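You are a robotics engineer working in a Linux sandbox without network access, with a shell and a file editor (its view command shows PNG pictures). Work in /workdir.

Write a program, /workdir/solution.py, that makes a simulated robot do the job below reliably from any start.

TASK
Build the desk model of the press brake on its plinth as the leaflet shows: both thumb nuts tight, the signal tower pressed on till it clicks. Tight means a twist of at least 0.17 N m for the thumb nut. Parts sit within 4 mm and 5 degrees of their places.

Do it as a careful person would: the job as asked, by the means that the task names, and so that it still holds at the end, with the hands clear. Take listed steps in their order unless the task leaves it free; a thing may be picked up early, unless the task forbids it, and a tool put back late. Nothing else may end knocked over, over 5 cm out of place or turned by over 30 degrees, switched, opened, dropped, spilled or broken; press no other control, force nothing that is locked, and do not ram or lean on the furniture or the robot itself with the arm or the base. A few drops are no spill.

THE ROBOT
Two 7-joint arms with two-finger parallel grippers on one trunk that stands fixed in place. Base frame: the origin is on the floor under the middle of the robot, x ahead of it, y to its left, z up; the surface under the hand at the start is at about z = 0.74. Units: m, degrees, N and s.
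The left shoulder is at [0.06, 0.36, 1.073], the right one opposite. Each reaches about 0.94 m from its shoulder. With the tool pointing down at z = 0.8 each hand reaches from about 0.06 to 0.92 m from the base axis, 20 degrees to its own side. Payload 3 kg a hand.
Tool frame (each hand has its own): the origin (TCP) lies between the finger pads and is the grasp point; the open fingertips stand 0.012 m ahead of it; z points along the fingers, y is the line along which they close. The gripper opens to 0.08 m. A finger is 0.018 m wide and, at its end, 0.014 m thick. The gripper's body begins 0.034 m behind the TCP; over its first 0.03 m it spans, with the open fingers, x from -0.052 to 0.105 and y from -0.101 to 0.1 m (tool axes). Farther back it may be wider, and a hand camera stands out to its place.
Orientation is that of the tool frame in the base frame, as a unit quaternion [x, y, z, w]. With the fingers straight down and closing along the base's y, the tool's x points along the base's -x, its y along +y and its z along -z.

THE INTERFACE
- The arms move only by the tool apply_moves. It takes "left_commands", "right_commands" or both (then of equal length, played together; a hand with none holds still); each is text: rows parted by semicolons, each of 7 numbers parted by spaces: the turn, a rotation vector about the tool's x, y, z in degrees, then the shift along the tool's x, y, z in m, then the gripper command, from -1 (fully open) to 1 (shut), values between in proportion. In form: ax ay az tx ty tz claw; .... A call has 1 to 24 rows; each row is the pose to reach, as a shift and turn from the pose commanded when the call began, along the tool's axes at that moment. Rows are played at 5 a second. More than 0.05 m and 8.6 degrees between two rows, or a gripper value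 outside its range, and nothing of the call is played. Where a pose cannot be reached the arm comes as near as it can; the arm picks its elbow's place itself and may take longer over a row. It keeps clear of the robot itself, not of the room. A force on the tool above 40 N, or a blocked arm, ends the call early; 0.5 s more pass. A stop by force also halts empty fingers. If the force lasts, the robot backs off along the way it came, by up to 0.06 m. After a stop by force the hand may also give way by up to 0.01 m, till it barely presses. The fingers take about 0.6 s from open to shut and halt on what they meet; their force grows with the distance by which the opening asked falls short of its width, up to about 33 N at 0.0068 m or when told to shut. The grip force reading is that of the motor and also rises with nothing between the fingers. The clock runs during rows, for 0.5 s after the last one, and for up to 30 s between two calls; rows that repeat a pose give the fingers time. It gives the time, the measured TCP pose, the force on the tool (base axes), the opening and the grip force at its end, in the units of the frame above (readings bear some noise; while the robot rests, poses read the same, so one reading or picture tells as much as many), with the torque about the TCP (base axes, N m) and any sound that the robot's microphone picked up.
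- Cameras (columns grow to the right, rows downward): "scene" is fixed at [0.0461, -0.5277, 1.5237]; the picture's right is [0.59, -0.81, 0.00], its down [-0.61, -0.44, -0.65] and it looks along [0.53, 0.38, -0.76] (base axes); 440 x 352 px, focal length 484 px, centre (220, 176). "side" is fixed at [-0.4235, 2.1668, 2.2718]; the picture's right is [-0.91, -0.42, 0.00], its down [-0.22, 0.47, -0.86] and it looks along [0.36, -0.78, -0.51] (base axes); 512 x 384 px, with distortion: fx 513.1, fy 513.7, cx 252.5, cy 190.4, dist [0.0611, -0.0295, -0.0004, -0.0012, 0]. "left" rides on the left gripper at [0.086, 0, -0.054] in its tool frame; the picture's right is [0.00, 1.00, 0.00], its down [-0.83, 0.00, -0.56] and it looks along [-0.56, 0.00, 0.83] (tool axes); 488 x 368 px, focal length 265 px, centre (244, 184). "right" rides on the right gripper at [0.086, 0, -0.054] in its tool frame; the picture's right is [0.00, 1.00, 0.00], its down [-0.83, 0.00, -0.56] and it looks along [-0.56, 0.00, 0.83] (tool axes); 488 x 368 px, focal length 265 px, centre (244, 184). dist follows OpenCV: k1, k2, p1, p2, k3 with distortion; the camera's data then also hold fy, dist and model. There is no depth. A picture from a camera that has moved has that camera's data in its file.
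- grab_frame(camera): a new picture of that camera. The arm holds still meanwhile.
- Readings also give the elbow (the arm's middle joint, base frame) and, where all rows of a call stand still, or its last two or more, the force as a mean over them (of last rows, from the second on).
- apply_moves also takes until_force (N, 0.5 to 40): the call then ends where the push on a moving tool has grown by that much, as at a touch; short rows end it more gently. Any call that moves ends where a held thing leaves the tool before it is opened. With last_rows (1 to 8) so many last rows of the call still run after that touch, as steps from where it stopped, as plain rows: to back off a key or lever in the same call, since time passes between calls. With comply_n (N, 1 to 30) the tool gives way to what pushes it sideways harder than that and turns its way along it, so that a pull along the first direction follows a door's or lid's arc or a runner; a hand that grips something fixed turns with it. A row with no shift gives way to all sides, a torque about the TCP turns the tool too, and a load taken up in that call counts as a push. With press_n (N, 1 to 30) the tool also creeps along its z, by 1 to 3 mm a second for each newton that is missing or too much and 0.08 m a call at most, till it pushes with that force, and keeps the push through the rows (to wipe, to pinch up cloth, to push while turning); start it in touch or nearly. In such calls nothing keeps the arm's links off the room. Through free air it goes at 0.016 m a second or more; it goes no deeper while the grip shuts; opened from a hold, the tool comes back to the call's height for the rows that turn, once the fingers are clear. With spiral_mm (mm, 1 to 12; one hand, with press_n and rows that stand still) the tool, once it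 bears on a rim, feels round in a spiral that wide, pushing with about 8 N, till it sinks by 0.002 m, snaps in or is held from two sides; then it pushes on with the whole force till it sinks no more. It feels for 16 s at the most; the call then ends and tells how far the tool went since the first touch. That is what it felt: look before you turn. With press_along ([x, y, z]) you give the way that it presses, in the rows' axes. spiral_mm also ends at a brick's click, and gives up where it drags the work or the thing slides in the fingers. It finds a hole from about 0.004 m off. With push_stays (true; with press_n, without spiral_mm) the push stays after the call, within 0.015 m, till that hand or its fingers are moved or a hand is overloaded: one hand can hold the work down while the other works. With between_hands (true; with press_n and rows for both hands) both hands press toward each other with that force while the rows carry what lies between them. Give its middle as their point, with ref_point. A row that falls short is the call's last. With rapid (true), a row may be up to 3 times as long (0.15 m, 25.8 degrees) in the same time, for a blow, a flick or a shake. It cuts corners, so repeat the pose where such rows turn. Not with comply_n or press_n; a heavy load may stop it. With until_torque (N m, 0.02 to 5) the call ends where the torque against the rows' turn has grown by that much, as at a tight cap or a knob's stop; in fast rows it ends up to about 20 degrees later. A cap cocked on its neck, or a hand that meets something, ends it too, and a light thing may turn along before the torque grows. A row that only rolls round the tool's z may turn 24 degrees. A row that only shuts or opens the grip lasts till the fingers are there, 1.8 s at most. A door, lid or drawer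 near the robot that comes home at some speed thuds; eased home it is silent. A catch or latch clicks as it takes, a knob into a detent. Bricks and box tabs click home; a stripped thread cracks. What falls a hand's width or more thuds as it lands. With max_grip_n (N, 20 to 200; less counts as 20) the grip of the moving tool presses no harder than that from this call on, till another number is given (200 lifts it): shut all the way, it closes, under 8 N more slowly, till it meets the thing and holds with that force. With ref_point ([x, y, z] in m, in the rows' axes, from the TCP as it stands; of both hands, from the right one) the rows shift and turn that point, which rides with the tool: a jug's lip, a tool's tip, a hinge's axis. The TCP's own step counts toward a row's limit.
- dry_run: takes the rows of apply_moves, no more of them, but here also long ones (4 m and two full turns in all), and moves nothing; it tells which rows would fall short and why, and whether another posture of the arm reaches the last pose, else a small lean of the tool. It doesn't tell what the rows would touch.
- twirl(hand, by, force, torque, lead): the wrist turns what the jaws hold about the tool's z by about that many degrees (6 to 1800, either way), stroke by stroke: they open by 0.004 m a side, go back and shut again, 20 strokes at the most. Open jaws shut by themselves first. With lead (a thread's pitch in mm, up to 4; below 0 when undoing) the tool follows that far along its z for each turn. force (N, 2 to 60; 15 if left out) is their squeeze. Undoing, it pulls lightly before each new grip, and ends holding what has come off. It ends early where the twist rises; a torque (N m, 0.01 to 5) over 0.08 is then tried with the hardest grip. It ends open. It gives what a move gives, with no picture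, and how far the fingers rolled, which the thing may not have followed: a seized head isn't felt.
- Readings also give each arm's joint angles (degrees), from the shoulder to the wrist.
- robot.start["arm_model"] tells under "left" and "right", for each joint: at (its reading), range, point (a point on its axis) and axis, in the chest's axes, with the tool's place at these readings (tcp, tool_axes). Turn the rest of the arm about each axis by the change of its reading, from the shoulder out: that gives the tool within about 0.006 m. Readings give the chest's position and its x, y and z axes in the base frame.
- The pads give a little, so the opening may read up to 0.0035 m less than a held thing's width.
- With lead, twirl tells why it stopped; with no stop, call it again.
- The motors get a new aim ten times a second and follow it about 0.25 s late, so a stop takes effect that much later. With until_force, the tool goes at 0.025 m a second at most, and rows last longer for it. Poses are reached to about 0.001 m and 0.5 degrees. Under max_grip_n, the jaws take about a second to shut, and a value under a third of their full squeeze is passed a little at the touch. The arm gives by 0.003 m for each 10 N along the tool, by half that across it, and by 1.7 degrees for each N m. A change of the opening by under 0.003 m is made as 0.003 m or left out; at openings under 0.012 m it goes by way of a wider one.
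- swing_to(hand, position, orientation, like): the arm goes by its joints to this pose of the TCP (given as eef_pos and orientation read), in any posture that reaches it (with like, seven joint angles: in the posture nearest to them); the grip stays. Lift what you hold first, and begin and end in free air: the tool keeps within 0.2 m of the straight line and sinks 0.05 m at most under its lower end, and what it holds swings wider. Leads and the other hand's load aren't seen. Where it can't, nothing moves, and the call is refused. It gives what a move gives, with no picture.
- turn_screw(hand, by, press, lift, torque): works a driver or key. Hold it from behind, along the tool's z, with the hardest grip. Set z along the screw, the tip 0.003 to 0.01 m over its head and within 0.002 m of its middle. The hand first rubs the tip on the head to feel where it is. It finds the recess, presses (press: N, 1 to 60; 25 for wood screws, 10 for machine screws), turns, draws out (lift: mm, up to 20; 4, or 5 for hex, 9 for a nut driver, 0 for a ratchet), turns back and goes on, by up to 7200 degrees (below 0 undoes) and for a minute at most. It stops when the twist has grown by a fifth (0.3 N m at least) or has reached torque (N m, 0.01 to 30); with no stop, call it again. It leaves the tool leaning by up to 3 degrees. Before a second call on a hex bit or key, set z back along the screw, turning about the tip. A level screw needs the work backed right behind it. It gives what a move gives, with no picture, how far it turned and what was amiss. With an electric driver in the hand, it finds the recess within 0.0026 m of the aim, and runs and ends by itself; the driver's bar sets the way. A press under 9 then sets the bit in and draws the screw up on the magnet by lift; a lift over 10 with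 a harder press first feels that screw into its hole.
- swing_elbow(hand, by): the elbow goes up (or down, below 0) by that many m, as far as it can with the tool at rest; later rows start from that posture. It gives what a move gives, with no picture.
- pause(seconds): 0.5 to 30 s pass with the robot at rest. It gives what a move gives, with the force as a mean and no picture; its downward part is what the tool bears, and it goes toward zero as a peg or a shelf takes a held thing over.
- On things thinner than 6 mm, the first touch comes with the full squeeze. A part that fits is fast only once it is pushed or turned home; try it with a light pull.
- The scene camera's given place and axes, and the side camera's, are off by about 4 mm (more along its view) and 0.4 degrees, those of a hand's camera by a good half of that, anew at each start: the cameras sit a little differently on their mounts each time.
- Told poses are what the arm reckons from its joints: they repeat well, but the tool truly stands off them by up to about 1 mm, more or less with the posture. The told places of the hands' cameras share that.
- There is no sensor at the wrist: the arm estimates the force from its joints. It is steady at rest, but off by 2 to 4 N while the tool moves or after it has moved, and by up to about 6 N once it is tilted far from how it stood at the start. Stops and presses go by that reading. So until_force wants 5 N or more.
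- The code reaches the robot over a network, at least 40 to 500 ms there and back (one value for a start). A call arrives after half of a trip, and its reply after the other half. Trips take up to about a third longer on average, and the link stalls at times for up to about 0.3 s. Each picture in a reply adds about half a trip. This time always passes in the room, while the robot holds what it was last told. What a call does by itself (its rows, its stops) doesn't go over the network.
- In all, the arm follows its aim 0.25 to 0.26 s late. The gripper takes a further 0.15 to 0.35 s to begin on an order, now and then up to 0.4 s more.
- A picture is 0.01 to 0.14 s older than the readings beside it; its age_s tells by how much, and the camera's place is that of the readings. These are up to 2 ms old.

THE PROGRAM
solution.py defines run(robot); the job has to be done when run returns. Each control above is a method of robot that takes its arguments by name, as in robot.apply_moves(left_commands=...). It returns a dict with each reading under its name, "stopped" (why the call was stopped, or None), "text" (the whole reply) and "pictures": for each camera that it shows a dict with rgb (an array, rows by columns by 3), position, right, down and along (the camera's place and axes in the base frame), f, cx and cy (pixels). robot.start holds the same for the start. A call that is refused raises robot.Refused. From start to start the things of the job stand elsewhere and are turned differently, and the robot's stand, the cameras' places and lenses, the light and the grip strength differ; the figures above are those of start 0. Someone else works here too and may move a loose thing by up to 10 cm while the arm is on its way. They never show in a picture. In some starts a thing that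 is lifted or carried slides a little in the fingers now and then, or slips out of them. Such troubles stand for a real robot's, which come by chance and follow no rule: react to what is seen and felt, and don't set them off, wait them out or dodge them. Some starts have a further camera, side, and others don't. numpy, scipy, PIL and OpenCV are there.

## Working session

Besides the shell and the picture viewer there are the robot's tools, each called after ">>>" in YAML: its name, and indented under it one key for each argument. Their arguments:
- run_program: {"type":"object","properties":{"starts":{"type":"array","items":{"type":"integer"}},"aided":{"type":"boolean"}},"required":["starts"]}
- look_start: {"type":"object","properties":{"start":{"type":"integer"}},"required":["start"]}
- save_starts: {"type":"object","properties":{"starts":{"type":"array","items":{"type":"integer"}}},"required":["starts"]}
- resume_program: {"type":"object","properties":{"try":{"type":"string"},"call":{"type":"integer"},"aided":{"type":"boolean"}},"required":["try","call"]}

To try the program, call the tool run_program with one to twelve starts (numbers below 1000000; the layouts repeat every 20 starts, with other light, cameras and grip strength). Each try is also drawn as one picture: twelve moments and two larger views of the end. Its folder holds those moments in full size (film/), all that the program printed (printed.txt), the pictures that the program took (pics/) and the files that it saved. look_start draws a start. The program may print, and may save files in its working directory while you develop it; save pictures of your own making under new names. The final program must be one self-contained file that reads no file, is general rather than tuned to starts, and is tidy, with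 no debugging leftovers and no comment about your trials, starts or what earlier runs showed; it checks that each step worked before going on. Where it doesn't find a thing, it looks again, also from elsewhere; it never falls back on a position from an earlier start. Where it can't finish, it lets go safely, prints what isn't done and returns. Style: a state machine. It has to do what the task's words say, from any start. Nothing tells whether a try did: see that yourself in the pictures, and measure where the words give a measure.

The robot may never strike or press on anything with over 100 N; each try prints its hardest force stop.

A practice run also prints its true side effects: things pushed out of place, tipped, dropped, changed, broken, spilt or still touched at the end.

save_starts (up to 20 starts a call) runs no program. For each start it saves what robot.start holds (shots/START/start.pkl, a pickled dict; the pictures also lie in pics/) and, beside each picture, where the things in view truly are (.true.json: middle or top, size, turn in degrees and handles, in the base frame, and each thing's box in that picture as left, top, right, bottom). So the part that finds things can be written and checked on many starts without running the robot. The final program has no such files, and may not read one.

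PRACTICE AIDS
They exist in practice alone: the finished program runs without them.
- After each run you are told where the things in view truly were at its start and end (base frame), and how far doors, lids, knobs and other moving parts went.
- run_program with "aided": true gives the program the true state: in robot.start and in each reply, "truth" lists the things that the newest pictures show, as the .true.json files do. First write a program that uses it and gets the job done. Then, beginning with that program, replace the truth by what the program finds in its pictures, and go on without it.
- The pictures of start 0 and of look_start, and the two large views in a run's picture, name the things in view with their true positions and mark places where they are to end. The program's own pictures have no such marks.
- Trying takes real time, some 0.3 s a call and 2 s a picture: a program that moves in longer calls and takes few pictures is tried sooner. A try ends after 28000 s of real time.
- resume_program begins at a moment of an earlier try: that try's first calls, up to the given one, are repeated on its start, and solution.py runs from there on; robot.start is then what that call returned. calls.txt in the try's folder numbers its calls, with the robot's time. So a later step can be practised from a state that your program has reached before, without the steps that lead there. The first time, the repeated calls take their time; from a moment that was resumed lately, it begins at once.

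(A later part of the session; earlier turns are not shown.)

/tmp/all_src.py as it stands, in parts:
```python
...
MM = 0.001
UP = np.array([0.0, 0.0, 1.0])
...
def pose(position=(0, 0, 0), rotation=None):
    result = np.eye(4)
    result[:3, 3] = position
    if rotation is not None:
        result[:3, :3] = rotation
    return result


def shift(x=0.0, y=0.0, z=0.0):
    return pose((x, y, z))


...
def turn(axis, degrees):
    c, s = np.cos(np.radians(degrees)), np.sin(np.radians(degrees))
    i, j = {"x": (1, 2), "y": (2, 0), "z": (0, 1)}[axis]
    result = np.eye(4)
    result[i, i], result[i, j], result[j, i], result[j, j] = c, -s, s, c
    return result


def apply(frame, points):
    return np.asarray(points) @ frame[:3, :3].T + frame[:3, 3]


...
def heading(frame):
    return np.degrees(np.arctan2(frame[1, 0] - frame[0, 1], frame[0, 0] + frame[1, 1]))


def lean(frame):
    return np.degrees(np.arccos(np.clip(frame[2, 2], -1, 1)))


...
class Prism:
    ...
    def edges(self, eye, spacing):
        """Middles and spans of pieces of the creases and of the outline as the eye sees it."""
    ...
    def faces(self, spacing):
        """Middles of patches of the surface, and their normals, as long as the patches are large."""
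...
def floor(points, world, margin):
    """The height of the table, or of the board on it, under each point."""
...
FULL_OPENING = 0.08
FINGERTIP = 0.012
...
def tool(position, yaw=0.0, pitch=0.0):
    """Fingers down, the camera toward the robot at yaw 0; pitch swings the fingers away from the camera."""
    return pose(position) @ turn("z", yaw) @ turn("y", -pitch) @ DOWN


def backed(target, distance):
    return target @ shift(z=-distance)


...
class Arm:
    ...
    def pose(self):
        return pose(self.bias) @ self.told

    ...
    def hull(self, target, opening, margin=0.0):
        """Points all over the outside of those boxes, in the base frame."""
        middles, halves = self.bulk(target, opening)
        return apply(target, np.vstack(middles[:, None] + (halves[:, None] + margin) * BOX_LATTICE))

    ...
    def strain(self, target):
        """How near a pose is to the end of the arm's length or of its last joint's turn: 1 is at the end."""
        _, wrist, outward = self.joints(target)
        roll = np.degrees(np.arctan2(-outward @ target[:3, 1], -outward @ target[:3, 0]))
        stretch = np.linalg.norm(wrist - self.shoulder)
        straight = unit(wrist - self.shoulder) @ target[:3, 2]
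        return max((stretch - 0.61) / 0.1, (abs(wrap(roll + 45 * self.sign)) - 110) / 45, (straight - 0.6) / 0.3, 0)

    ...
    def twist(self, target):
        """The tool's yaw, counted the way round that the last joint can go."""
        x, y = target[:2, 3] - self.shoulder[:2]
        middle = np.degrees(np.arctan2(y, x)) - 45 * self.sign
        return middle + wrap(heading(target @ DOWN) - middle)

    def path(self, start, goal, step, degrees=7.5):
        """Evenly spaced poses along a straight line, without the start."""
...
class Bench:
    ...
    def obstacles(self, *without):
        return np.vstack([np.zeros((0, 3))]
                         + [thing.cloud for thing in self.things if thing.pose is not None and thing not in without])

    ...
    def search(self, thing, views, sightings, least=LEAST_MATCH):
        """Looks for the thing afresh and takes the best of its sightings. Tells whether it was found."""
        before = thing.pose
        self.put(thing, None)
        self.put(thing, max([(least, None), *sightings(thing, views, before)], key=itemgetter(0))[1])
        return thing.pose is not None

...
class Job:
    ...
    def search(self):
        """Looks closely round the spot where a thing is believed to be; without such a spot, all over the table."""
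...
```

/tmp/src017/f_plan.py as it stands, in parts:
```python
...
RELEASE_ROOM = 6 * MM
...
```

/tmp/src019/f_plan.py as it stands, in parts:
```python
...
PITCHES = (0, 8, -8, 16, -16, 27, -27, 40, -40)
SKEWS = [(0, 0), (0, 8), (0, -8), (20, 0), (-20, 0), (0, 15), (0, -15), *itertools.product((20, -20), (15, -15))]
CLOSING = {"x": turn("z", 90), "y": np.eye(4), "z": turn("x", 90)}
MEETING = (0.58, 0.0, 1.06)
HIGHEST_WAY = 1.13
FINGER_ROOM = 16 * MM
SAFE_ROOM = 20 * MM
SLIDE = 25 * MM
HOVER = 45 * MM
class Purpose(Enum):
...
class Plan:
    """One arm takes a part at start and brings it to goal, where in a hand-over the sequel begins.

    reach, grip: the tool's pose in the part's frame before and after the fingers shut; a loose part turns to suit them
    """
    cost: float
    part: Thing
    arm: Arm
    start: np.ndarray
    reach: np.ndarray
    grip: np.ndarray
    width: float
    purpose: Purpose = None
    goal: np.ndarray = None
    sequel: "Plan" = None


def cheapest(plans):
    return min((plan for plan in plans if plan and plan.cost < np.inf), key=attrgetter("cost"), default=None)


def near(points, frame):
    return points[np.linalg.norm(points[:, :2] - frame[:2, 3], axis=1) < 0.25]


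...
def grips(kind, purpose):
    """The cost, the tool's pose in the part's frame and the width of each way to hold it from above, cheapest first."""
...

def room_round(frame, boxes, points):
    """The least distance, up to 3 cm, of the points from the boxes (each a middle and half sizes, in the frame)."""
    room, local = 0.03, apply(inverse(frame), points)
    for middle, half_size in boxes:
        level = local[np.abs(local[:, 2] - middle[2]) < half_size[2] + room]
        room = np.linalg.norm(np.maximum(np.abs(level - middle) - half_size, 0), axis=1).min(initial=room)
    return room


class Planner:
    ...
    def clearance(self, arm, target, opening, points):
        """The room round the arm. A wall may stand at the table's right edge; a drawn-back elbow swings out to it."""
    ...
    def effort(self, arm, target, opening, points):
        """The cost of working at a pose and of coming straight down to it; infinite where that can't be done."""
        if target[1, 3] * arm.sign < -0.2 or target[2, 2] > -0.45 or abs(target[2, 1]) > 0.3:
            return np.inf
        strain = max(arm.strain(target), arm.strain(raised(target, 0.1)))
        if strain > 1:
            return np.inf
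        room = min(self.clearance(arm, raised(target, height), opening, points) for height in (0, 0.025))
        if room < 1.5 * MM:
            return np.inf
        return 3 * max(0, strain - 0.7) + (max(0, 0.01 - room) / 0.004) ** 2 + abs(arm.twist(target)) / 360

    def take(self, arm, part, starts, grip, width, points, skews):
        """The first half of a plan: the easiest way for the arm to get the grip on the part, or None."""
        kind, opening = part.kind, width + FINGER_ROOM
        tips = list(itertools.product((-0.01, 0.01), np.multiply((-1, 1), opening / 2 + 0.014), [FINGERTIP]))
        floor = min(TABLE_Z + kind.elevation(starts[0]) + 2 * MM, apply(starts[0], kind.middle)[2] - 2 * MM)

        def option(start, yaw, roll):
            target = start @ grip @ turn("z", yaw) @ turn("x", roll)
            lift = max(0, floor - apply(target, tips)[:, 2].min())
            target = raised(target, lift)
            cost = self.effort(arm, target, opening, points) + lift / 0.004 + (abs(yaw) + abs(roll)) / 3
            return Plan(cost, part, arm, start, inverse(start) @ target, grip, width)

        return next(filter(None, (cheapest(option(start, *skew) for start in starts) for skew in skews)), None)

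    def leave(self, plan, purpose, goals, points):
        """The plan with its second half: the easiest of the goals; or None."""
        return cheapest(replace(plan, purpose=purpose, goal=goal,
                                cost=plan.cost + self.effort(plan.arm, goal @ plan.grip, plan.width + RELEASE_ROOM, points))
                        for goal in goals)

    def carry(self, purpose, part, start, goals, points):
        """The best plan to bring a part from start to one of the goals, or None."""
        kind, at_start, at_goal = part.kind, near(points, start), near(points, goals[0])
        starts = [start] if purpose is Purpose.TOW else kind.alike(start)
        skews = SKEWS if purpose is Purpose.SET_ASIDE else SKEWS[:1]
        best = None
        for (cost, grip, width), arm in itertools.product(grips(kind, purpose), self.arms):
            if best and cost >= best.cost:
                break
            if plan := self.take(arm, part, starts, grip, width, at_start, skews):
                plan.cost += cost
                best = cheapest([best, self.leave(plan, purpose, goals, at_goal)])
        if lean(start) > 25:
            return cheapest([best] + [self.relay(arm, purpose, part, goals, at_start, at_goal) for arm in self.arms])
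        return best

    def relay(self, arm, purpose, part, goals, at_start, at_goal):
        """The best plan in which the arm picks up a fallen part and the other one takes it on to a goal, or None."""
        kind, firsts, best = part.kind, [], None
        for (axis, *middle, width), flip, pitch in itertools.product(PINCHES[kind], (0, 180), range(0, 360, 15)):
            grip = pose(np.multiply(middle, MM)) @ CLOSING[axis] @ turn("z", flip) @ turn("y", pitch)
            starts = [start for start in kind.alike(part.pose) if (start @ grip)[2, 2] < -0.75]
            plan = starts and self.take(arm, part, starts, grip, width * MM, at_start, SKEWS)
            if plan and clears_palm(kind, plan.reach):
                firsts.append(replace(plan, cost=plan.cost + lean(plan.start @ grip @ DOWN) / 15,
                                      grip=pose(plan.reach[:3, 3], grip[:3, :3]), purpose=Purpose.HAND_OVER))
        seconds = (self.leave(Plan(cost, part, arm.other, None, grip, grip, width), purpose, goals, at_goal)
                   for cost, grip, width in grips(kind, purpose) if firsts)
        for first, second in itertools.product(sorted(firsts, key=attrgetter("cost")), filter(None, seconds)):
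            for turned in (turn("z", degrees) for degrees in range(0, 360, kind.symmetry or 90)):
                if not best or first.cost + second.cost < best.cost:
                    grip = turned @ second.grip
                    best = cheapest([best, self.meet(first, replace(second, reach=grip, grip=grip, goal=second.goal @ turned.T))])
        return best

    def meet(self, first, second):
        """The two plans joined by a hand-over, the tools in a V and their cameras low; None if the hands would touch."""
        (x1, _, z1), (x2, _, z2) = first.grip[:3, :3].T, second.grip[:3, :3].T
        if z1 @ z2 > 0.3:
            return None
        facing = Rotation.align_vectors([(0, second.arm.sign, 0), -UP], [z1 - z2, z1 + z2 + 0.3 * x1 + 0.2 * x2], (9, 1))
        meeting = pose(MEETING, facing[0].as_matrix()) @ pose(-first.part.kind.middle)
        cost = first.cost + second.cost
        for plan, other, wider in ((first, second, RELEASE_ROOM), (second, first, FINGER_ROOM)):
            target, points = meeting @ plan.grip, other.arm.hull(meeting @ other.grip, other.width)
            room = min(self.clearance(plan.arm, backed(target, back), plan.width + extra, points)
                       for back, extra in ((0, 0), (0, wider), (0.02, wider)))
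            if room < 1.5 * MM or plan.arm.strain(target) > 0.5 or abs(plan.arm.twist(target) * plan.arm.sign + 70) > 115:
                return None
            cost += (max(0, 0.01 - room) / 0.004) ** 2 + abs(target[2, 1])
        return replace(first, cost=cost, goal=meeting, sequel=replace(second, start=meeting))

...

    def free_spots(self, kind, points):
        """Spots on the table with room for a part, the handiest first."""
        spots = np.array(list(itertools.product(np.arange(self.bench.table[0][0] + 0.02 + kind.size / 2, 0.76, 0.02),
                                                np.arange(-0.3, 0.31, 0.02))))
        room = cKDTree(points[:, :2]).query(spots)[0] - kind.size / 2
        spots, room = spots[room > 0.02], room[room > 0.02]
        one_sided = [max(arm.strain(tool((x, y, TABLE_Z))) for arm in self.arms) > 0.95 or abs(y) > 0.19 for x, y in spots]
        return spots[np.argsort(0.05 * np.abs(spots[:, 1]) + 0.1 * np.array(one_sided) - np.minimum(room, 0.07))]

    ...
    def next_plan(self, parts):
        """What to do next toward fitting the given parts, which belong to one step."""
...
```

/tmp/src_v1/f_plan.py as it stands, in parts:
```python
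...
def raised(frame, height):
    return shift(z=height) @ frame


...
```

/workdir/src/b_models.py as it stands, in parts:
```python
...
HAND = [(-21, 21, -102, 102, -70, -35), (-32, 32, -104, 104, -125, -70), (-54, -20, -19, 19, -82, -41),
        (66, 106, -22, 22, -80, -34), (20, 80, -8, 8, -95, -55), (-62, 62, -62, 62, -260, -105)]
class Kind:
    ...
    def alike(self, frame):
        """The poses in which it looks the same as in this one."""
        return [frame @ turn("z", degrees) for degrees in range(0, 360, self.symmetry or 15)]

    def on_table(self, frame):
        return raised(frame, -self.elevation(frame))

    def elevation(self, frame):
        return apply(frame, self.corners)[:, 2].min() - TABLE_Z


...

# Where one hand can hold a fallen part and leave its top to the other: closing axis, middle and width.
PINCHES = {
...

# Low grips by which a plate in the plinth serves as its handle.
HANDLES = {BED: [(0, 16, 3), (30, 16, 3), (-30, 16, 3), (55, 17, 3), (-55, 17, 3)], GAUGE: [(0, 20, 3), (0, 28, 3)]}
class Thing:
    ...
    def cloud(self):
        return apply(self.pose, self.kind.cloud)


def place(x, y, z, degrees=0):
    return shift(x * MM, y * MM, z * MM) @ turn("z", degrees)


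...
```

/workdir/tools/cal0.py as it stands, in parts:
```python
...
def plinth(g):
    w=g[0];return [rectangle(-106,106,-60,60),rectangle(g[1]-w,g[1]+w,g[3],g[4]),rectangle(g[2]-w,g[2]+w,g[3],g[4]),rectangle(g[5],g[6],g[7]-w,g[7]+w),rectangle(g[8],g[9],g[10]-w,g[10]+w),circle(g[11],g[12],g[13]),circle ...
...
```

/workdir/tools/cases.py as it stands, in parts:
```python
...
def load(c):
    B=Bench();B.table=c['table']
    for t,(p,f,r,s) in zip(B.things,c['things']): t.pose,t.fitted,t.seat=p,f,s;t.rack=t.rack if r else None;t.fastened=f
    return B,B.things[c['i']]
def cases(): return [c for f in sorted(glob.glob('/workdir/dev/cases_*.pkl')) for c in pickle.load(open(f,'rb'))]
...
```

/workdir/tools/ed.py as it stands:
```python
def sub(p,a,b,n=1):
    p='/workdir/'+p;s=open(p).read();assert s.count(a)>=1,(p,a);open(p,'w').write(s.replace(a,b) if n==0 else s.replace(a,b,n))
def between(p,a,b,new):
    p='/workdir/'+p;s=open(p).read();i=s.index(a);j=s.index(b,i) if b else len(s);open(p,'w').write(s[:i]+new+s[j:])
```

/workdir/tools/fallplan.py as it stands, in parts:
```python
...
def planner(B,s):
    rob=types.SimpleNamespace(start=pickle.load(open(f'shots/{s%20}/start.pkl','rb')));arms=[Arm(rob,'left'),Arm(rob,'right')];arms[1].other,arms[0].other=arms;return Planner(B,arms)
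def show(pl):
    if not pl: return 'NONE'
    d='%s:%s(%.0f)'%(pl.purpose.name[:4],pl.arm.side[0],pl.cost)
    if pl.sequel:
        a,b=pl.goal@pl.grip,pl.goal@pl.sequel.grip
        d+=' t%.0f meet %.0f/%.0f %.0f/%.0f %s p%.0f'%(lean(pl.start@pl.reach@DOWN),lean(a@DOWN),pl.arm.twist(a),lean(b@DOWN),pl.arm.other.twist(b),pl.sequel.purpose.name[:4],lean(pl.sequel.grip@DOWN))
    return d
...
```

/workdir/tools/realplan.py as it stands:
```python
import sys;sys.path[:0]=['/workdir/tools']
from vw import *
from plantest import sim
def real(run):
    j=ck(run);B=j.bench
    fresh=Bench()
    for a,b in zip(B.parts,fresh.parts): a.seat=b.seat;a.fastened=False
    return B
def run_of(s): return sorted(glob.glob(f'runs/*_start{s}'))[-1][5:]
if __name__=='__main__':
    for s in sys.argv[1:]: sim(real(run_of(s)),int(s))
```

```bash
cd /workdir && cat tools/sim.py; cat tools/fallplan.py tools/ed.py tools/st.py; ls runs | tail -30
```

```text
"""stand-in for the simulator: ideal arms, a plain renderer and falling bodies.  sim.py START[:seed] ... runs solution.py"""
import sys,os,time,runpy;sys.path[:0]=['/workdir/tools']
os.environ['OMP_NUM_THREADS']=os.environ['OPENBLAS_NUM_THREADS']='1'
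from realplan import *
from scipy import ndimage
cv2.setNumThreads(1)
RGB=dict(wood=(190,156,114),light=(215,217,217),grey=(140,142,142),dark=(48,49,49),teal=(45,90,98),green=(60,150,70),red=(210,90,30),yellow=(220,180,40),cream=(215,208,178))
def solid_rack(k,slots): return [Prism('z',-18,-1,k.prisms[0].loops[0]/MM,*slots,colour='light')]
DRAW={PLATE_RACK:solid_rack(PLATE_RACK,[slot(0,-50,21),slot(0,0,41),slot(0,50,75),slot(0,100,47)]),FRAME_RACK:solid_rack(FRAME_RACK,[slot(-96,0,half_y=31),slot(-46,0,half_y=31),slot(0,0,half_y=31),circle(5.6,42,32),circle(5.6,42,-32)])}
def render(cam,solids,table,rng,f=265.,S=2):
    W,H=488*S,368*S;u,v=np.meshgrid(np.float32((np.arange(W)+.5)/S-244)/f,np.float32((np.arange(H)+.5)/S-184)/f)
    z=np.full((H,W),9,np.float32);im=np.full((H,W,3),90,np.uint8);ci=inverse(cam);L=ci[:3,:3]@unit(np.array([-.4,.25,.9]))
    def face(loops,col):
        P=loops[0]
        n=np.cross(P-P[0],np.roll(P,-1,0)-P[0]).sum(0);n=unit(n);d=n@P[0]
        if d>0:n,d=-n,-d
        if P[:,2].max()<.01:return
        if P[:,2].min()<.01:
            Q=[]
            for a,b in zip(P,np.roll(P,-1,0)):
                if a[2]>=.01:Q.append(a)
                if (a[2]>=.01)!=(b[2]>=.01):Q.append(a+(b-a)*(.01-a[2])/(b[2]-a[2]))
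            loops=[np.array(Q)]
        U=[(l[:,:2]/l[:,2:]*f+(244,184))*S-.5 for l in loops]
        a=np.clip(np.floor(U[0].min(0)),0,(W,H)).astype(int);b=np.clip(np.ceil(U[0].max(0))+1,0,(W,H)).astype(int)
        if (b<=a).any():return
        m=np.zeros((b-a)[::-1],np.uint8);cv2.fillPoly(m,[np.round((x-a)*16).astype(np.int32) for x in U],1,shift=4);s=np.s_[a[1]:b[1],a[0]:b[0]]
        dep=np.clip(d/(n[0]*u[s]+n[1]*v[s]+n[2]-1e-12),P[:,2].min(),P[:,2].max());m=(m>0)&(dep<z[s]);z[s][m]=dep[m];im[s][m]=np.array(col)*(.72+.3*(n@L))
    (x0,y0),(x1,y1)=table
    face([apply(ci,[(x0,y0,TABLE_Z),(x1,y0,TABLE_Z),(x1,y1,TABLE_Z),(x0,y1,TABLE_Z)])],RGB['wood'])
    for T,prisms in solids:
        M=ci@T
        for p in prisms:
            col=RGB.get(p.colour,(110,111,111));lo=[apply(M,p.lift(l,p.low)) for l in p.loops];hi=[apply(M,p.lift(l,p.high)) for l in p.loops]
            c=np.vstack([lo[0],hi[0]])
            if any((s*c[:,i]*f>c[:,2]*w).all() for i,w in((0,244),(1,184)) for s in(1,-1)):continue
            face(lo,col);face(hi,col)
            for A,B in zip(lo,hi):
                for i in range(len(A)):face([np.array([A[i-1],A[i],B[i],B[i-1]])],col)
    im=cv2.GaussianBlur(cv2.resize(im,(488,368),interpolation=cv2.INTER_AREA).astype(np.float32),(0,0),.6)
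    return np.clip(im+rng.normal(0,1.5,im.shape),0,255).astype(np.uint8)
_SDF={}
def sdf(kind):
    if kind not in _SDF:
        h=.001 if kind.size<.3 else .004;lo=kind.corners.min(0)-4*h;n=(np.ptp(kind.corners,axis=0)/h+9).astype(int);ax=[lo[i]+h*np.arange(n[i]) for i in range(3)];D=np.full(n,1.,np.float32)
        for p in kind.prisms:
            a,b,c=p.order;F=np.stack(np.meshgrid(ax[a],ax[b],indexing='ij'),-1).reshape(-1,2);rel=F[:,None]-p.starts
            t=np.clip((rel*p.sides).sum(2)/(p.sides**2).sum(1),0,1);d2=(np.linalg.norm(rel-t[...,None]*p.sides,axis=2).min(1)*np.where(p.encloses(F),-1,1)).reshape(n[a],n[b])
            D=np.minimum(D,np.maximum(d2[:,:,None],np.maximum(p.low-ax[c],ax[c]-p.high)).transpose(np.argsort(p.order)))
        G=unit(np.stack(np.gradient(D),-1));pts=np.vstack([kind.corners]+[p.edges(np.ones(3),.002 if kind.size<.3 else .006)[0] for p in kind.prisms]+([p.faces(.004)[0] for p in kind.prisms] if not kind.turns else []))
        _SDF[kind]=lo,h,n,D,G,pts
    return _SDF[kind]
def inside(kind,P):
    lo,h,n,D,G,_=sdf(kind);I=np.round((P-lo)/h).astype(int);k=np.flatnonzero(((I>=0)&(I<n)).all(1));I=I[k];g=G[tuple(I.T)];d=D[tuple(I.T)]+((P[k]-lo-I*h)*g).sum(1);m=d<0
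    return k[m],-d[m],g[m]
def fall(part,world,v=(0,0,0),w=(0,0,0),T=2.):
    k=part.kind;A=np.linalg.norm(k.normals,axis=1);com=A@k.patches/A.sum();r=k.patches-com;I=(np.eye(3)*(A@(r**2).sum(1))-(r*A[:,None]).T@r)/A.sum();Ii=inverse(I)
    pts=sdf(k)[5]-com;R=part.pose[:3,:3].copy();x=apply(part.pose,com);v=np.array(v,float);w=np.array(w,float);t=0;still=0
    others=[(o,apply(o.pose,sdf(o.kind)[5])) for o in world if o is not part and o.pose is not None];others=[(o,c,c.min(0),c.max(0)) for o,c in others]
    while t<T and still<.12:
        sp=np.linalg.norm(v)+np.linalg.norm(w)*k.size/2;dt=min(.004,.0007/(sp+1e-6));t+=dt;still=still+dt if sp<.012 else 0
        v[2]-=9.81*dt;P=pts@R.T+x;lo,hi=P.min(0),P.max(0);m=P[:,2]<TABLE_Z;C=[(P[m],TABLE_Z-P[m,2],np.tile(UP,(m.sum(),1)))]
        for o,c,a,b in others:
            if (a>hi).any() or (b<lo).any():continue
            i,d,g=inside(o.kind,(P-o.pose[:3,3])@o.pose[:3,:3]);C.append((P[i],d,g@o.pose[:3,:3].T))
            i,d,g=inside(k,(c-x)@R+com);C.append((c[i],d,-g@R.T))
        p,d,n=(np.concatenate(z) for z in zip(*C))
        if len(d):
            sel=[d.argmax()];F=np.c_[p,n*.01];dist=np.linalg.norm(F-F[sel[0]],axis=1)
            while len(sel)<8 and dist.max()>.003: sel.append(dist.argmax());dist=np.minimum(dist,np.linalg.norm(F-F[sel[-1]],axis=1))
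            r,d,n=p[sel]-x,d[sel],n[sel];t1=unit(np.cross(n,(.31,.57,.76)));B=np.stack([n,t1,np.cross(n,t1)],1);J=np.concatenate([B,np.cross(r[:,None],B)],2).reshape(-1,6)
            Mi=np.eye(6);Mi[3:,3:]=R@Ii@R.T;K=J@Mi@J.T;b=J@np.r_[v,w];b[::3]-=np.minimum(np.maximum(d-.0003,0)*30,.03);lam=np.zeros(len(b));st=1/(np.linalg.eigvalsh(K)[-1]+1e-9);y=lam
            for it in range(30):
                l=(y-st*(K@y+b)).reshape(-1,3);l[:,0]=np.maximum(l[:,0],0);l[:,1:]*=np.minimum(1,.6*l[:,:1]/(np.hypot(l[:,1:2],l[:,2:])+1e-12));l=l.ravel();y=l+.7*(l-lam);lam=l
            dv=Mi@J.T@lam;v+=dv[:3];w=(w+dv[3:])*(1-4*dt)
        x=x+v*dt;R=cv2.Rodrigues(w*dt)[0]@R
    part.pose=pose(x-R@com,R)
def pinched(part,T,opening):
    P=apply(inverse(T)@part.pose,np.vstack([sdf(part.kind)[5],part.kind.patches]));P=P[(np.abs(P[:,0])<.009)&(np.abs(P[:,1])<opening/2+.002)&(P[:,2]<.012)&(P[:,2]>-.012)]
    return (P[:,1].min(),P[:,1].max()) if len(P) else None
class Sim:
    class Refused(Exception): pass
    def __init__(s,n,seed=0):
        s.start=pickle.load(open(f'/workdir/shots/{n%20}/start.pkl','rb'));s.r={k:v for k,v in s.start.items() if k.startswith(('left','right'))};s.r['clock']=0
        s.B=real(run_of(n));s.held={};s.rng=np.random.default_rng(seed);s.arms={k:Arm(s,k) for k in('left','right')};s.slip=0
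    def tool(s,side): return pose(s.r[side+'_eef_pos'],Rotation.from_quat(s.r[side+'_orientation']).as_matrix())
    def reply(s,**k): return {**s.r,'stopped':None,'text':'',**k}
    def swing_elbow(s,**k): return s.reply()
    def picture(s,side):
        cam=s.tool(side)@LENS;solids=[(t.pose,DRAW.get(t.kind,t.kind.prisms)) for t in s.B.things if t.pose is not None]
        for k in s.arms:
            o=np.array([(0,12),(14,12),(14,-5),(26,-26),(26,-40),(10,-40),(10,-6),(0,-6)])+(s.r[k+'_opening']/2/MM,0)
            solids.append((s.tool(k),[Prism('x',-9,9,o*(i,1),colour='dark') for i in(1,-1)]+[block(*b) for b in HAND if k!=side]))
        return dict(rgb=render(cam,solids,s.B.table,s.rng),position=cam[:3,3],right=cam[:3,0],down=cam[:3,1],along=cam[:3,2],f=265.,cx=244.,cy=184.)
    def grab_frame(s,camera):
        inv={v:k for k,v in NAMES.items()}
        return s.reply(pictures={camera:s.picture(camera)},truth=[dict(name=inv.get(t.kind,t.kind.name),centre=t.middle,yaw=heading(t.pose)-90*(t.kind in(FRAME,PANEL)),tilt=round(lean(t.pose))) for t in s.B.things if t.pose is not None])
    def free(s,side,v):
        part=s.held.pop(side)[0];B=s.B
        if any(h[0] is part for h in s.held.values()):return
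        for twin in B.parts:
            if twin.kind is part.kind:
                for seat in part.kind.alike(twin.seat):
                    d,a=gap(B.plinth.pose@seat,part.pose)
                    if d<.004 and a<9: twin.seat=part.seat;part.seat=seat;part.pose=B.plinth.pose@seat;part.fitted=True;return
        part.pose=raised(part.pose,max(0,-part.kind.elevation(part.pose)));fall(part,B.things,v,s.rng.normal(0,1,3)*min(1,np.linalg.norm(v)*20))
    def apply_moves(s,**k):
        side='left' if 'left_commands' in k else 'right';arm=s.arms[side];stopped='the torque grew' if 'until_torque' in k else None
        rows=np.array([r.split() for r in k[side+'_commands'].split(';')],float);assert 1<=len(rows)<=24,len(rows)
        T0=last=s.tool(side)
        for r in rows:
            T=T0@nudge(np.r_[r[3:6],np.radians(r[:3])]);d,a=gap(last,T);assert d<=.05 and a<=(24 if d<.001 and np.abs(r[:2]).max()<.01 else 8.6),(d,a);assert -1<=r[6]<=1
            o=(1-r[6])*.04;now=s.r[side+'_opening'];v=(T-last)[:3,3]*5;s.r['clock']+=.2
            if side in s.held and o>now+.001: s.free(side,v)
            elif side in s.held and not s.held[side][0].fitted and s.rng.random()<s.slip*d: s.free(side,v);stopped='the held thing left the tool'
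            elif side not in s.held and o<now-1e-4:
                for p in s.B.parts:
                    if p.pose is not None and np.linalg.norm(p.middle-T[:3,3])<.12 and (y:=pinched(p,T,now)) and y[1]-y[0]>o:
                        if not p.fitted: p.pose=pose(-T[:3,1]*sum(y)/2)@p.pose
                        s.held[side]=p,inverse(T)@p.pose,y[1]-y[0]-.001;p.rack=None;break
            if side in s.held:
                p,rel,o=s.held[side]
                if not p.fitted:p.pose=T@rel
                elif p.kind in HANDLES:s.B.put(s.B.plinth,shift(*v[:2]/5)@s.B.plinth.pose)
            s.r[side+'_opening']=o;last=T
            if stopped:break
        s.r[side+'_eef_pos']=T[:3,3];s.r[side+'_orientation']=Rotation.from_matrix(T[:3,:3]).as_quat();s.r['clock']+=.8
        s.r[side+'_elbow']=arm.joints(T)[0];x,y=T[:2,3]-arm.shoulder[:2];s.r[side+'_joint angles']=[0]*6+[arm.sign*(arm.twist(T)-np.degrees(np.arctan2(y,x)))]
        return s.reply(stopped=stopped,text=stopped or '',**({'heard':'snap'} if 'press_n' in k else {}))
if __name__=='__main__':
    for a in sys.argv[1:]:
        n,seed,slip=(a.split(':')+[0,0])[:3];os.chdir('/workdir');r=Sim(int(n),int(seed));r.slip=float(slip);d=f'/workdir/runs/sim_s{n}_{seed}';os.system(f'rm -rf {d};mkdir {d}');os.chdir(d);t=time.time()
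        runpy.run_path('/workdir/solution.py')['run'](r);print(a,'unfitted:',[p.kind.name for p in r.B.parts if not p.fitted],'clock %.0f cpu %.0f'%(r.r['clock'],time.time()-t),flush=True)
"""feasibility of plans for parts that fell near where they stood"""
import sys,time;sys.path[:0]=['/workdir/tools']
from realplan import *
def planner(B,s):
    rob=types.SimpleNamespace(start=pickle.load(open(f'shots/{s%20}/start.pkl','rb')));arms=[Arm(rob,'left'),Arm(rob,'right')];arms[1].other,arms[0].other=arms;return Planner(B,arms)
def show(pl):
    if not pl: return 'NONE'
    d='%s:%s(%.0f)'%(pl.purpose.name[:4],pl.arm.side[0],pl.cost)
    if pl.sequel:
        a,b=pl.goal@pl.grip,pl.goal@pl.sequel.grip
        d+=' t%.0f meet %.0f/%.0f %.0f/%.0f %s p%.0f'%(lean(pl.start@pl.reach@DOWN),lean(a@DOWN),pl.arm.twist(a),lean(b@DOWN),pl.arm.other.twist(b),pl.sequel.purpose.name[:4],lean(pl.sequel.grip@DOWN))
    return d
if __name__=='__main__':
  kinds=[globals()[k] for k in sys.argv[1].split(',')]
  for s in map(int,sys.argv[2:]):
    for kind in kinds:
        for fall in FALLS[kind]:
            B=real(run_of(s));P=planner(B,s);rng=np.random.default_rng(s+abs(fall[1]));part=[p for p in B.parts if p.kind is kind][0]
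            for p in B.parts[:B.parts.index(part)]: p.fitted=True;p.pose=B.plinth.pose@p.seat
            P.handy=set(B.parts)-{part};part.rack=None;m=part.middle;tree=cKDTree(B.obstacles(part)[:,:2])
            for r in np.arange(.01,.3,.002):
                part.pose=kind.on_table(shift(*(m[:2]+rng.normal(0,r,2)))@turn('z',rng.uniform(0,360))@turn(*fall)@pose(-kind.middle))
                if tree.query(part.cloud[:,:2])[0].min()>.01: break
            t=time.time();print(s,kind.name,fall,part.middle[:2],show(P.next_plan([part])),'%.0fs'%(time.time()-t),flush=True)
def sub(p,a,b,n=1):
    p='/workdir/'+p;s=open(p).read();assert s.count(a)>=1,(p,a);open(p,'w').write(s.replace(a,b) if n==0 else s.replace(a,b,n))
def between(p,a,b,new):
    p='/workdir/'+p;s=open(p).read();i=s.index(a);j=s.index(b,i) if b else len(s);open(p,'w').write(s[:i]+new+s[j:])
"""one line of states per run"""
import sys,glob,re
for d in sorted(glob.glob(f'/workdir/runs/{sys.argv[1]}*')):
    L=open(d+'/log.txt').read().split('\n');out=[]
    for l in L:
        m=re.match(r'([A-Z_]+) (.*)@',l)
        if m:
            if m[1]=='APPROACH':
                a=re.match(r'(\w+) (.*) (left|right) cost (\S+) pitch (\S+)',m[2]);out.append('| '+('' if a[1]=='FIT' else a[1]+'-')+a[2].split()[-1]+':'+a[3][0]+('/'+a[5] if a[5]!='0' else ''))
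            else: out.append(m[1])
        elif 'REFUSED' in l: out.append('!refused')
        elif 'leant' in l: out.append('!leant')
        elif 'left the tool' in l or 'no longer' in l: out.append('!slip')
        elif 'heard' in l: out.append('!'+re.search(r'heard: (\w+)',l)[1])
        elif 'force limit' in l or 'blocked' in l: out.append('!force')
    s=' '.join(out)+' '
    for p in('GRASP CARRY AIM INSERT RELEASE INSPECT CHOOSE','GRASP CARRY AIM INSERT START_THREAD TIGHTEN RELEASE INSPECT CHOOSE','GRASP CARRY AIM INSERT PRESS !snap INSPECT CHOOSE','GRASP CARRY AIM SET_DOWN CHOOSE','GRASP CARRY AIM SET_DOWN SEARCH CHOOSE'):
        s=re.sub(r'(\| \S+) '+p,r'\1',s)
    print(d.split('/')[-1],s.replace(' | ',', '))
017_start138
017_start139
018_start125
018_start139
019_start141
019_start143
019_start144
019_start145
019_start147
019_start148
019_start149
019_start152
019_start154
019_start155
019_start156
019_start157
020_start160
020_start161
020_start162
020_start164
020_start166
020_start169
020_start170
020_start171
020_start173
020_start176
020_start177
020_start179
sim_s160_0
sim_s164_0
```

```bash
cd /workdir && cp -r src /tmp/src021 && cat > /tmp/e1.py <<'EOF'
import sys;sys.path[:0]=['/workdir/tools']
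from ed import *
between('src/b_models.py','# Where one hand can hold a fallen part','# Low grips by which','')
sub('src/b_models.py','''        return apply(self.pose, self.kind.cloud)
''','''        return apply(self.pose, self.kind.cloud)

    @property
    def fallen(self):
        return not (self.rack or self.fitted) and (self.berth is not None or lean(self.pose) > 5)
''')
P='src/f_plan.py'
sub(P,'CLOSING = {"x": turn("z", 90), "y": np.eye(4), "z": turn("x", 90)}\n','')
sub(P,'FINGER_ROOM = 16 * MM\n','FINGER_ROOM = 16 * MM\nPINCH_ROOM = 10 * MM\n')
sub(P,'''    width: float
    purpose''','''    width: float
    room: float = FINGER_ROOM
    purpose''')
sub(P,'''def room_round(''','''def tip_height(target, opening, world):
    """How high the fingertips stay above the table and the boards while they shut."""
    reach = opening / 2 + 0.014
    tips = apply(target, list(itertools.product((-0.008, 0.008), np.linspace(-reach, reach, 5), [FINGERTIP])))
    return (tips[:, 2] - floor(tips, world, 2 * MM)).min()


def bite(points):
    """The y of the middle and the width of what the fingers meet among points in the tool's frame; how weak it is."""
    points = points[(np.abs(points[:, 0]) < 11 * MM) & (np.abs(points[:, 2] - 2 * MM) < 12 * MM)]
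    low, high = points[:, 1].min(initial=1), points[:, 1].max(initial=-1)
    points = points[(np.abs(points[:, 0]) < 8 * MM) & (np.abs(points[:, 2] - 3 * MM) < 8 * MM)]
    pads, weakness = [points[np.abs(points[:, 1] - side) < 0.25 * MM][:, ::2] for side in (low, high)], np.inf
    if all(map(len, pads)) and 2 * MM < high - low < FULL_OPENING - PINCH_ROOM:
        first, last = np.maximum(*(pad.min(0) for pad in pads)), np.minimum(*(pad.max(0) for pad in pads))
        if (last - first).min() > -0.5 * MM and (last - first).max() > 4 * MM:
            weakness = 8 * MM / (FINGERTIP - first[1]) + 16 * MM / np.linalg.norm(last - first)
    return (low + high) / 2, high - low, weakness


def pinches(kind, start, world):
    """The cost, the tool's pose in the part's frame and the width of each way to hold it as it lies, cheapest first."""
    surface = np.vstack([samples[0] for prism in kind.prisms for samples in (prism.edges(UP, 2 * MM), prism.faces(2 * MM))])
    levels = sorted(kind.alike(start), key=lambda frame: abs(frame[2, 1]))[:1 if abs(start[2, 2]) < 0.9 else None]
    axes = start[:3, :3].T if kind.turns else [start[:3, 2]] + [frame[:3, 1] for frame in levels[::2]]
    options = {}
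    for (number, axis), pitch in itertools.product(enumerate(axes), PITCHES):
        yaw, roll = np.degrees([np.arctan2(-axis[0], axis[1]), -np.arcsin(np.clip(axis[2], -1, 1))])
        if abs(roll) > 55:
            continue
        frame = tool(apply(start, kind.middle), yaw) @ turn("x", roll) @ turn("y", pitch)
        local = apply(inverse(frame) @ start, surface)
        for x in 7 * MM * np.unique(np.round(local[:, 0] / (7 * MM))):
            strip = local[np.abs(local[:, 0] - x) < 11 * MM]
            for z in strip[:, 2].min() + np.multiply((16, 7, 0, -5), MM):
                y, width, _ = bite(strip - (x, 0, z))
                touch = z - tip_height(frame @ shift(x, y, z), width + PINCH_ROOM, world) / frame[2, 2]
                z = min(z, touch + (1.5 if touch + FINGERTIP - strip[:, 2].min() < 8 * MM else -1.5) * MM)
                y, width, weakness = bite(strip - (x, 0, z))
                if weakness < np.inf:
                    cost = weakness + np.hypot(pitch, roll) / 15 + np.hypot(x, y) / 0.05
                    options[number, pitch, x, round(z, 3)] = cost, inverse(start) @ frame @ shift(x, y, z), width
    return sorted(options.values(), key=itemgetter(0))


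def room_round(''')
sub(P,' or abs(target[2, 1]) > 0.3:',':')
between(P,'''        tips = list(itertools.product((-0.01''','''        def option(start''','''
''')
sub(P,'''        kind, opening = part.kind, width + FINGER_ROOM

''','''        opening = width + FINGER_ROOM

''')
sub(P,'lift = max(0, floor - apply(target, tips)[:, 2].min())','lift = max(0, 2 * MM - tip_height(target, opening, []))')
between(P,'''        if lean(start) > 25:''','''    def meet(''','''        return best

    def salvage(self, arm, part, start, points):
        """The first halves of the easiest plans in which the arm picks up a fallen part anyhow."""
        points, own, plans = near(points, start), apply(start, part.kind.cloud), []
        for (cost, pinch, width), flip in itertools.product(pinches(part.kind, start, self.bench.things), (0, 180)):
            grip, opening = pinch @ turn("z", flip), width + PINCH_ROOM
            above_floor = raised(start @ grip, max(0, 4 * MM - tip_height(start @ grip, opening, self.bench.things)))
            cost += self.effort(arm, above_floor, opening, points)
            if cost < np.inf and self.clearance(arm, start @ grip, opening, own) > 2 * MM:
                plans.append(Plan(cost, part, arm, start, grip, grip, width, PINCH_ROOM))
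        return sorted(plans, key=attrgetter("cost"))[:60]

    def relay(self, arm, part, start, goals, points):
        """The best plan in which the arm picks up a fallen part and the other one takes it over to fit it, or None."""
        kind, at_goal = part.kind, near(points, goals[0])
        seconds = []
        for cost, grip, width in grips(kind, Purpose.FIT):
            if plan := self.leave(Plan(cost, part, arm.other, None, grip, grip, width), Purpose.FIT, goals, at_goal):
                seconds += [replace(plan, reach=turned @ grip, grip=turned @ grip, goal=plan.goal @ turned.T)
                            for turned in (turn("z", degrees) for degrees in range(0, 360, kind.symmetry or 30))]
        pairs = itertools.product(self.salvage(arm, part, start, points) if seconds else [], seconds)
        return next(filter(None, itertools.starmap(self.meet, sorted(pairs, key=lambda p: p[0].cost + p[1].cost))), None)

''')
between(P,'''        cost = first.cost + second.cost
        for plan, other''','''    def free_spots''','''        for arm, target in ((plan.arm, meeting @ plan.grip) for plan in (first, second)):
            if arm.strain(target) > 0.5 or abs(arm.twist(target) * arm.sign + 70) > 115:
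                return None
        for plan, other, wider in ((second, first, FINGER_ROOM), (first, second, RELEASE_ROOM)):
            points = other.arm.hull(meeting @ other.grip, other.width)
            if any(self.clearance(plan.arm, backed(meeting @ plan.grip, back), plan.width + extra, points) < 3 * MM
                   for back, extra in ((0, wider), (0, 0), (0.02, wider))):
                return None
        return replace(first, cost=first.cost + second.cost, purpose=Purpose.HAND_OVER, goal=meeting,
                       sequel=replace(second, start=meeting))

    def fit(self, part, start, seat, points):
        """The best plan to bring a part from start to a seat on the model, or None."""
        goals = part.kind.alike(self.bench.plinth.pose @ seat)
        plan = self.carry(Purpose.FIT, part, start, goals, points)
        if plan or not part.fallen:
            return plan
        return cheapest(self.relay(arm, part, start, goals, points) for arm in self.arms)

''')
EOF
python /tmp/e1.py && cat tools/realplan.py | head -30; cat > tools/regrasp.py <<'EOF'
"""plans for the stored falls: regrasp.py SLICE [KINDS]"""
import sys;sys.path[:0]=['/workdir/tools']
from cases import *
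from fallplan import planner,show
def prep(c):
    B,part=load(c);P=planner(B,c['lay']);P.handy=set(B.parts)-{part};k=part.kind
    if part.berth is None and lean(part.pose)<8 and k.elevation(part.pose)<.003: part.pose=k.on_table(pose(part.middle)@turn('z',heading(part.pose))@pose(-k.middle))
    else: part.pose=raised(part.pose,.0003)
    return B,part,P
if __name__=='__main__':
    C=cases()
    for n in eval(sys.argv[1]):
        B,part,P=prep(C[n]);t=time.time()
        if len(sys.argv)>2 and part.kind not in [globals()[k] for k in sys.argv[2].split(',')]: continue
        pl=P.next_plan([part])
        print(n,'L%d'%C[n]['lay'],part.kind.name.split()[-1],np.round(part.middle*1e3).astype(int),np.round(part.pose[2,:3],2),show(pl),'w%.0f'%(pl.width*1e3) if pl else [len(P.salvage(a,part,part.pose,B.obstacles(part))) for a in P.arms],'%.0fs'%(time.time()-t),flush=True)
EOF
python build.py; timeout 200 python tools/regrasp.py "range(0,17)"; wc -l /tmp/h0; grep -v ^ok /tmp/h0
```

```text
import sys;sys.path[:0]=['/workdir/tools']
from vw import *
from plantest import sim
def real(run):
    j=ck(run);B=j.bench
    fresh=Bench()
    for a,b in zip(B.parts,fresh.parts): a.seat=b.seat;a.fastened=False
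    return B
def run_of(s): return sorted(glob.glob(f'runs/*_start{s}'))[-1][5:]
if __name__=='__main__':
    for s in sys.argv[1:]: sim(real(run_of(s)),int(s))
2060 lines
0 L0 gauge [611  99 766] [ 0.02 -1.   -0.01] HAND:r(5) t8 meet 50/93 49/-3 FIT p0 w52 1s
1 L0 bed [578 195 759] [-0. -1. -0.] HAND:l(4) t0 meet 45/-170 45/-2 FIT p8 w44 2s
2 L0 housing [407 -35 754] [-0.83 -0.56 -0.  ] NONE [60, 60] 9s
3 L0 die [714 -67 748] [0. 0. 1.] FIT:r(1) w14 0s
4 L0 frame [ 650 -114  756] [-0.29 -0.96  0.  ] HAND:l(9) t16 meet 45/-178 45/-1 FIT p0 w40 1s
5 L0 frame [ 700 -149  752] [ 0.06  0.99 -0.12] HAND:r(3) t3 meet 50/87 48/-177 FIT p0 w36 1s
6 L0 ram [722 201 789] [-0.  0.  1.] FIT:l(0) w3 0s
7 L0 bar [658 231 759] [-0.   -1.   -0.01] HAND:l(7) t8 meet 45/-178 45/-10 FIT p0 w37 1s
8 L0 housing [479 -86 755] [ 1. -0. -0.] HAND:r(3) t0 meet 45/90 45/-90 FIT p0 w14 6s
9 L0 housing [409 -31 751] [ 0.    1.   -0.01] NONE [60, 60] 10s
10 L0 cover [ 480 -342  754] [0. 0. 1.] FIT:r(1) w47 0s
11 L0 nut [ 476 -258  747] [0. 0. 1.] FIT:r(3) w24 0s
12 L0 nut [ 726 -328  747] [ 0.   -0.01 -1.  ] NONE [0, 2] 4s
13 L0 post [ 654 -447  747] [0.61 0.79 0.  ] HAND:r(6) t7 meet 50/100 49/-147 FIT p16 w13 1s
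14 L0 post [ 625 -374  764] [ 0.96 -0.27 -0.  ] FIT:r(6) w6 0s
15 L0 tower [666  66 756] [0. 0. 1.] FIT:l(2) w14 3s
16 L0 panel [ 651 -307  762] [0.   1.   0.09] HAND:r(8) t5 meet 48/180 48/-179 FIT p8 w9 1s
55 /tmp/h0
```

```bash
cd /workdir && pkill -f tools/hunt.py; grep -c ^ok /tmp/h0; grep -v ^ok /tmp/h0; (python tools/regrasp.py "range(0,170)" > /tmp/r0 2>&1 &) ; python tools/regrasp.py "range(170,343)" > /tmp/r1 2>&1; sleep 20; cat > /tmp/rs.sh <<'EOF'
cat /tmp/r0 /tmp/r1 | python -c "
import sys,re,collections
D=collections.defaultdict(collections.Counter)
for l in sys.stdin:
    m=re.search(r'\] (NONE|HAND|FIT|SET_|TOW)',l)
    if m: D[l.split()[2]][m[1]]+=1
    else: print(l.rstrip())
for k,v in D.items(): print(k,dict(v))
"
EOF
sh /tmp/rs.sh; cat /tmp/r0 /tmp/r1 | grep -E "NONE|TOW" | sort -k3,3 | cut -c1-90
```

```text
56
gauge {'HAND': 18, 'FIT': 1, 'NONE': 1}
bed {'HAND': 16, 'FIT': 4}
housing {'NONE': 20, 'HAND': 21, 'FIT': 6, 'SET_': 5}
die {'FIT': 16, 'NONE': 4, 'HAND': 2}
frame {'HAND': 24, 'NONE': 9, 'FIT': 7}
ram {'FIT': 3, 'HAND': 13, 'NONE': 4}
bar {'HAND': 17, 'FIT': 3}
cover {'FIT': 20}
nut {'FIT': 28, 'NONE': 9, 'SET_': 10}
post {'HAND': 21, 'FIT': 11, 'NONE': 8}
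tower {'FIT': 14, 'NONE': 3, 'HAND': 4, 'TOW': 1}
panel {'HAND': 15, 'NONE': 5}
122 L14 die [578  54 747] [-0.  1.  0.] NONE [60, 60] 13s
225 L7 die [493  20 759] [ 0.22 -0.97  0.08] NONE [60, 60] 16s
277 L13 die [523 -92 747] [ 0. -1. -0.] NONE [0, 0] 1s
294 L15 die [694  23 748] [0. 0. 1.] NONE [0, 0] 9s
104 L12 frame [ 724 -278  826] [-0.01 -0.36  0.93] NONE [0, 60] 4s
171 L1 frame [ 581 -315  829] [-0.2   0.42  0.89] NONE [0, 60] 4s
22 L2 frame [ 719 -261  811] [0.02 0.68 0.73] NONE [0, 60] 4s
227 L7 frame [ 693 -201  811] [0.05 0.7  0.71] NONE [1, 60] 4s
295 L15 frame [ 604 -223  755] [ 0.07  0.99 -0.13] NONE [0, 0] 1s
313 L17 frame [ 740 -189  825] [0.26 0.43 0.87] NONE [4, 60] 3s
38 L4 frame [ 721 -233  829] [-0.31  0.48  0.82] NONE [0, 60] 5s
55 L6 frame [ 653 -229  802] [0.24 0.58 0.78] NONE [0, 60] 5s
72 L8 frame [ 775 -220  825] [-0.    0.36  0.93] NONE [0, 25] 4s
326 L19 gauge [575 187 784] [-0.   -0.76  0.64] NONE [60, 60] 6s
109 L12 housing [481 -75 758] [-0.92  0.39  0.  ] NONE [60, 60] 13s
120 L14 housing [824 -71 755] [-1.  0.  0.] NONE [9, 60] 4s
128 L14 housing [584 -11 751] [ 0.    1.   -0.01] NONE [25, 25] 9s
176 L1 housing [403 117 751] [-0.01  1.   -0.  ] NONE [60, 60] 10s
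186 L3 housing [634 -45 755] [-1.  0.  0.] NONE [60, 60] 9s
187 L3 housing [631   2 773] [ 1. -0.  0.] NONE [60, 60] 9s
2 L0 housing [407 -35 754] [-0.83 -0.56 -0.  ] NONE [60, 60] 9s
25 L2 housing [ 637 -155  751] [ 0.    1.   -0.01] NONE [9, 15] 8s
26 L2 housing [ 559 -195  749] [-0.   -0.96  0.29] NONE [60, 60] 17s
266 L11 housing [673 -26 760] [-0.06  0.85  0.53] NONE [3, 7] 11s
310 L17 housing [840 -64 751] [0. 1. 0.] NONE [0, 0] 2s
317 L17 housing [499 184 751] [ 0.  1. -0.] NONE [60, 60] 10s
318 L17 housing [790  39 755] [-1.  0. -0.] NONE [10, 2] 6s
328 L19 housing [ 505 -224  751] [ 0.  1. -0.] NONE [0, 60] 6s
334 L19 housing [ 462 -213  751] [-0.01  1.    0.  ] NONE [12, 60] 7s
43 L4 housing [532 -19 755] [ 1. -0.  0.] NONE [60, 60] 13s
60 L6 housing [803  84 751] [-0.    1.   -0.01] NONE [60, 0] 5s
76 L8 housing [494 -29 749] [ 0.   -0.96  0.28] NONE [60, 60] 14s
77 L8 housing [532 -73 751] [ 0.02  1.   -0.  ] NONE [60, 60] 11s
9 L0 housing [409 -31 751] [ 0.    1.   -0.01] NONE [60, 60] 10s
112 L12 nut [ 565 -138  747] [-0. -0. -1.] NONE [0, 0] 5s
12 L0 nut [ 726 -328  747] [ 0.   -0.01 -1.  ] NONE [0, 2] 4s
19 L2 nut [ 876 -268  747] [ 0.  0. -1.] NONE [0, 0] 4s
214 L5 nut [ 448 -152  747] [-0.   -0.01 -1.  ] NONE [60, 60] 10s
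268 L11 nut [460  26 747] [ 0.  0. -1.] NONE [60, 60] 12s
303 L15 nut [587 -88 753] [-0.7   0.11 -0.7 ] NONE [0, 0] 3s
320 L17 nut [516 -17 747] [-0.01 -0.02 -1.  ] NONE [60, 60] 11s
338 L19 nut [ 666 -192  747] [ 0.02  0.   -1.  ] NONE [2, 60] 5s
45 L4 nut [577 -27 747] [ 0. -0. -1.] NONE [1, 1] 8s
116 L12 panel [ 696 -303  762] [ 0.03 -1.    0.06] NONE [0, 60] 1s
151 L16 panel [ 677 -281  762] [ 0.  -1.   0.1] NONE [0, 60] 1s
255 L9 panel [ 735 -195  759] [-0. -1. -0.] NONE [0, 60] 1s
50 L4 panel [ 719 -239  762] [-0.  -1.   0.1] NONE [0, 60] 2s
67 L6 panel [ 712 -236  759] [-0.   -1.    0.01] NONE [0, 60] 1s
113 L12 post [ 741 -399  764] [-0.97  0.26 -0.  ] NONE [0, 1] 1s
148 L16 post [ 680 -239  764] [ 0.26 -0.97 -0.  ] NONE [0, 60] 2s
253 L9 post [ 790 -377  756] [ 0.59  0.77 -0.23] NONE [0, 60] 2s
270 L11 post [ 634 -325  788] [-0.73  0.02  0.68] NONE [0, 5] 2s
30 L2 post [ 753 -306  787] [-0.43 -0.69  0.58] NONE [0, 4] 2s
31 L2 post [ 685 -229  764] [-0.97  0.25 -0.  ] NONE [0, 15] 3s
323 L17 post [ 900 -250  747] [0.38 0.93 0.  ] NONE [0, 0] 1s
48 L4 post [ 694 -454  747] [-0.9   0.44  0.  ] NONE [0, 60] 2s
192 L3 ram [816 221 772] [0.   0.91 0.42] NONE [0, 0] 1s
245 L9 ram [821 303 754] [ 0.07 -0.97 -0.23] NONE [0, 0] 1s
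297 L15 ram [759 262 779] [-0.07 -0.84  0.54] NONE [0, 0] 1s
74 L8 ram [792 256 774] [-0.04 -0.91  0.42] NONE [0, 0] 1s
222 L7 tower [410  -8 747] [ 1.    0.   -0.01] TOW:l(0) w3 3s
254 L9 tower [725 171 747] [ 0.97 -0.26  0.  ] NONE [21, 0] 13s
341 L19 tower [768  89 747] [-0.24  0.97  0.01] NONE [0, 0] 13s
99 L10 tower [766  38 747] [-0.99  0.12 -0.  ] NONE [0, 0] 6s
```

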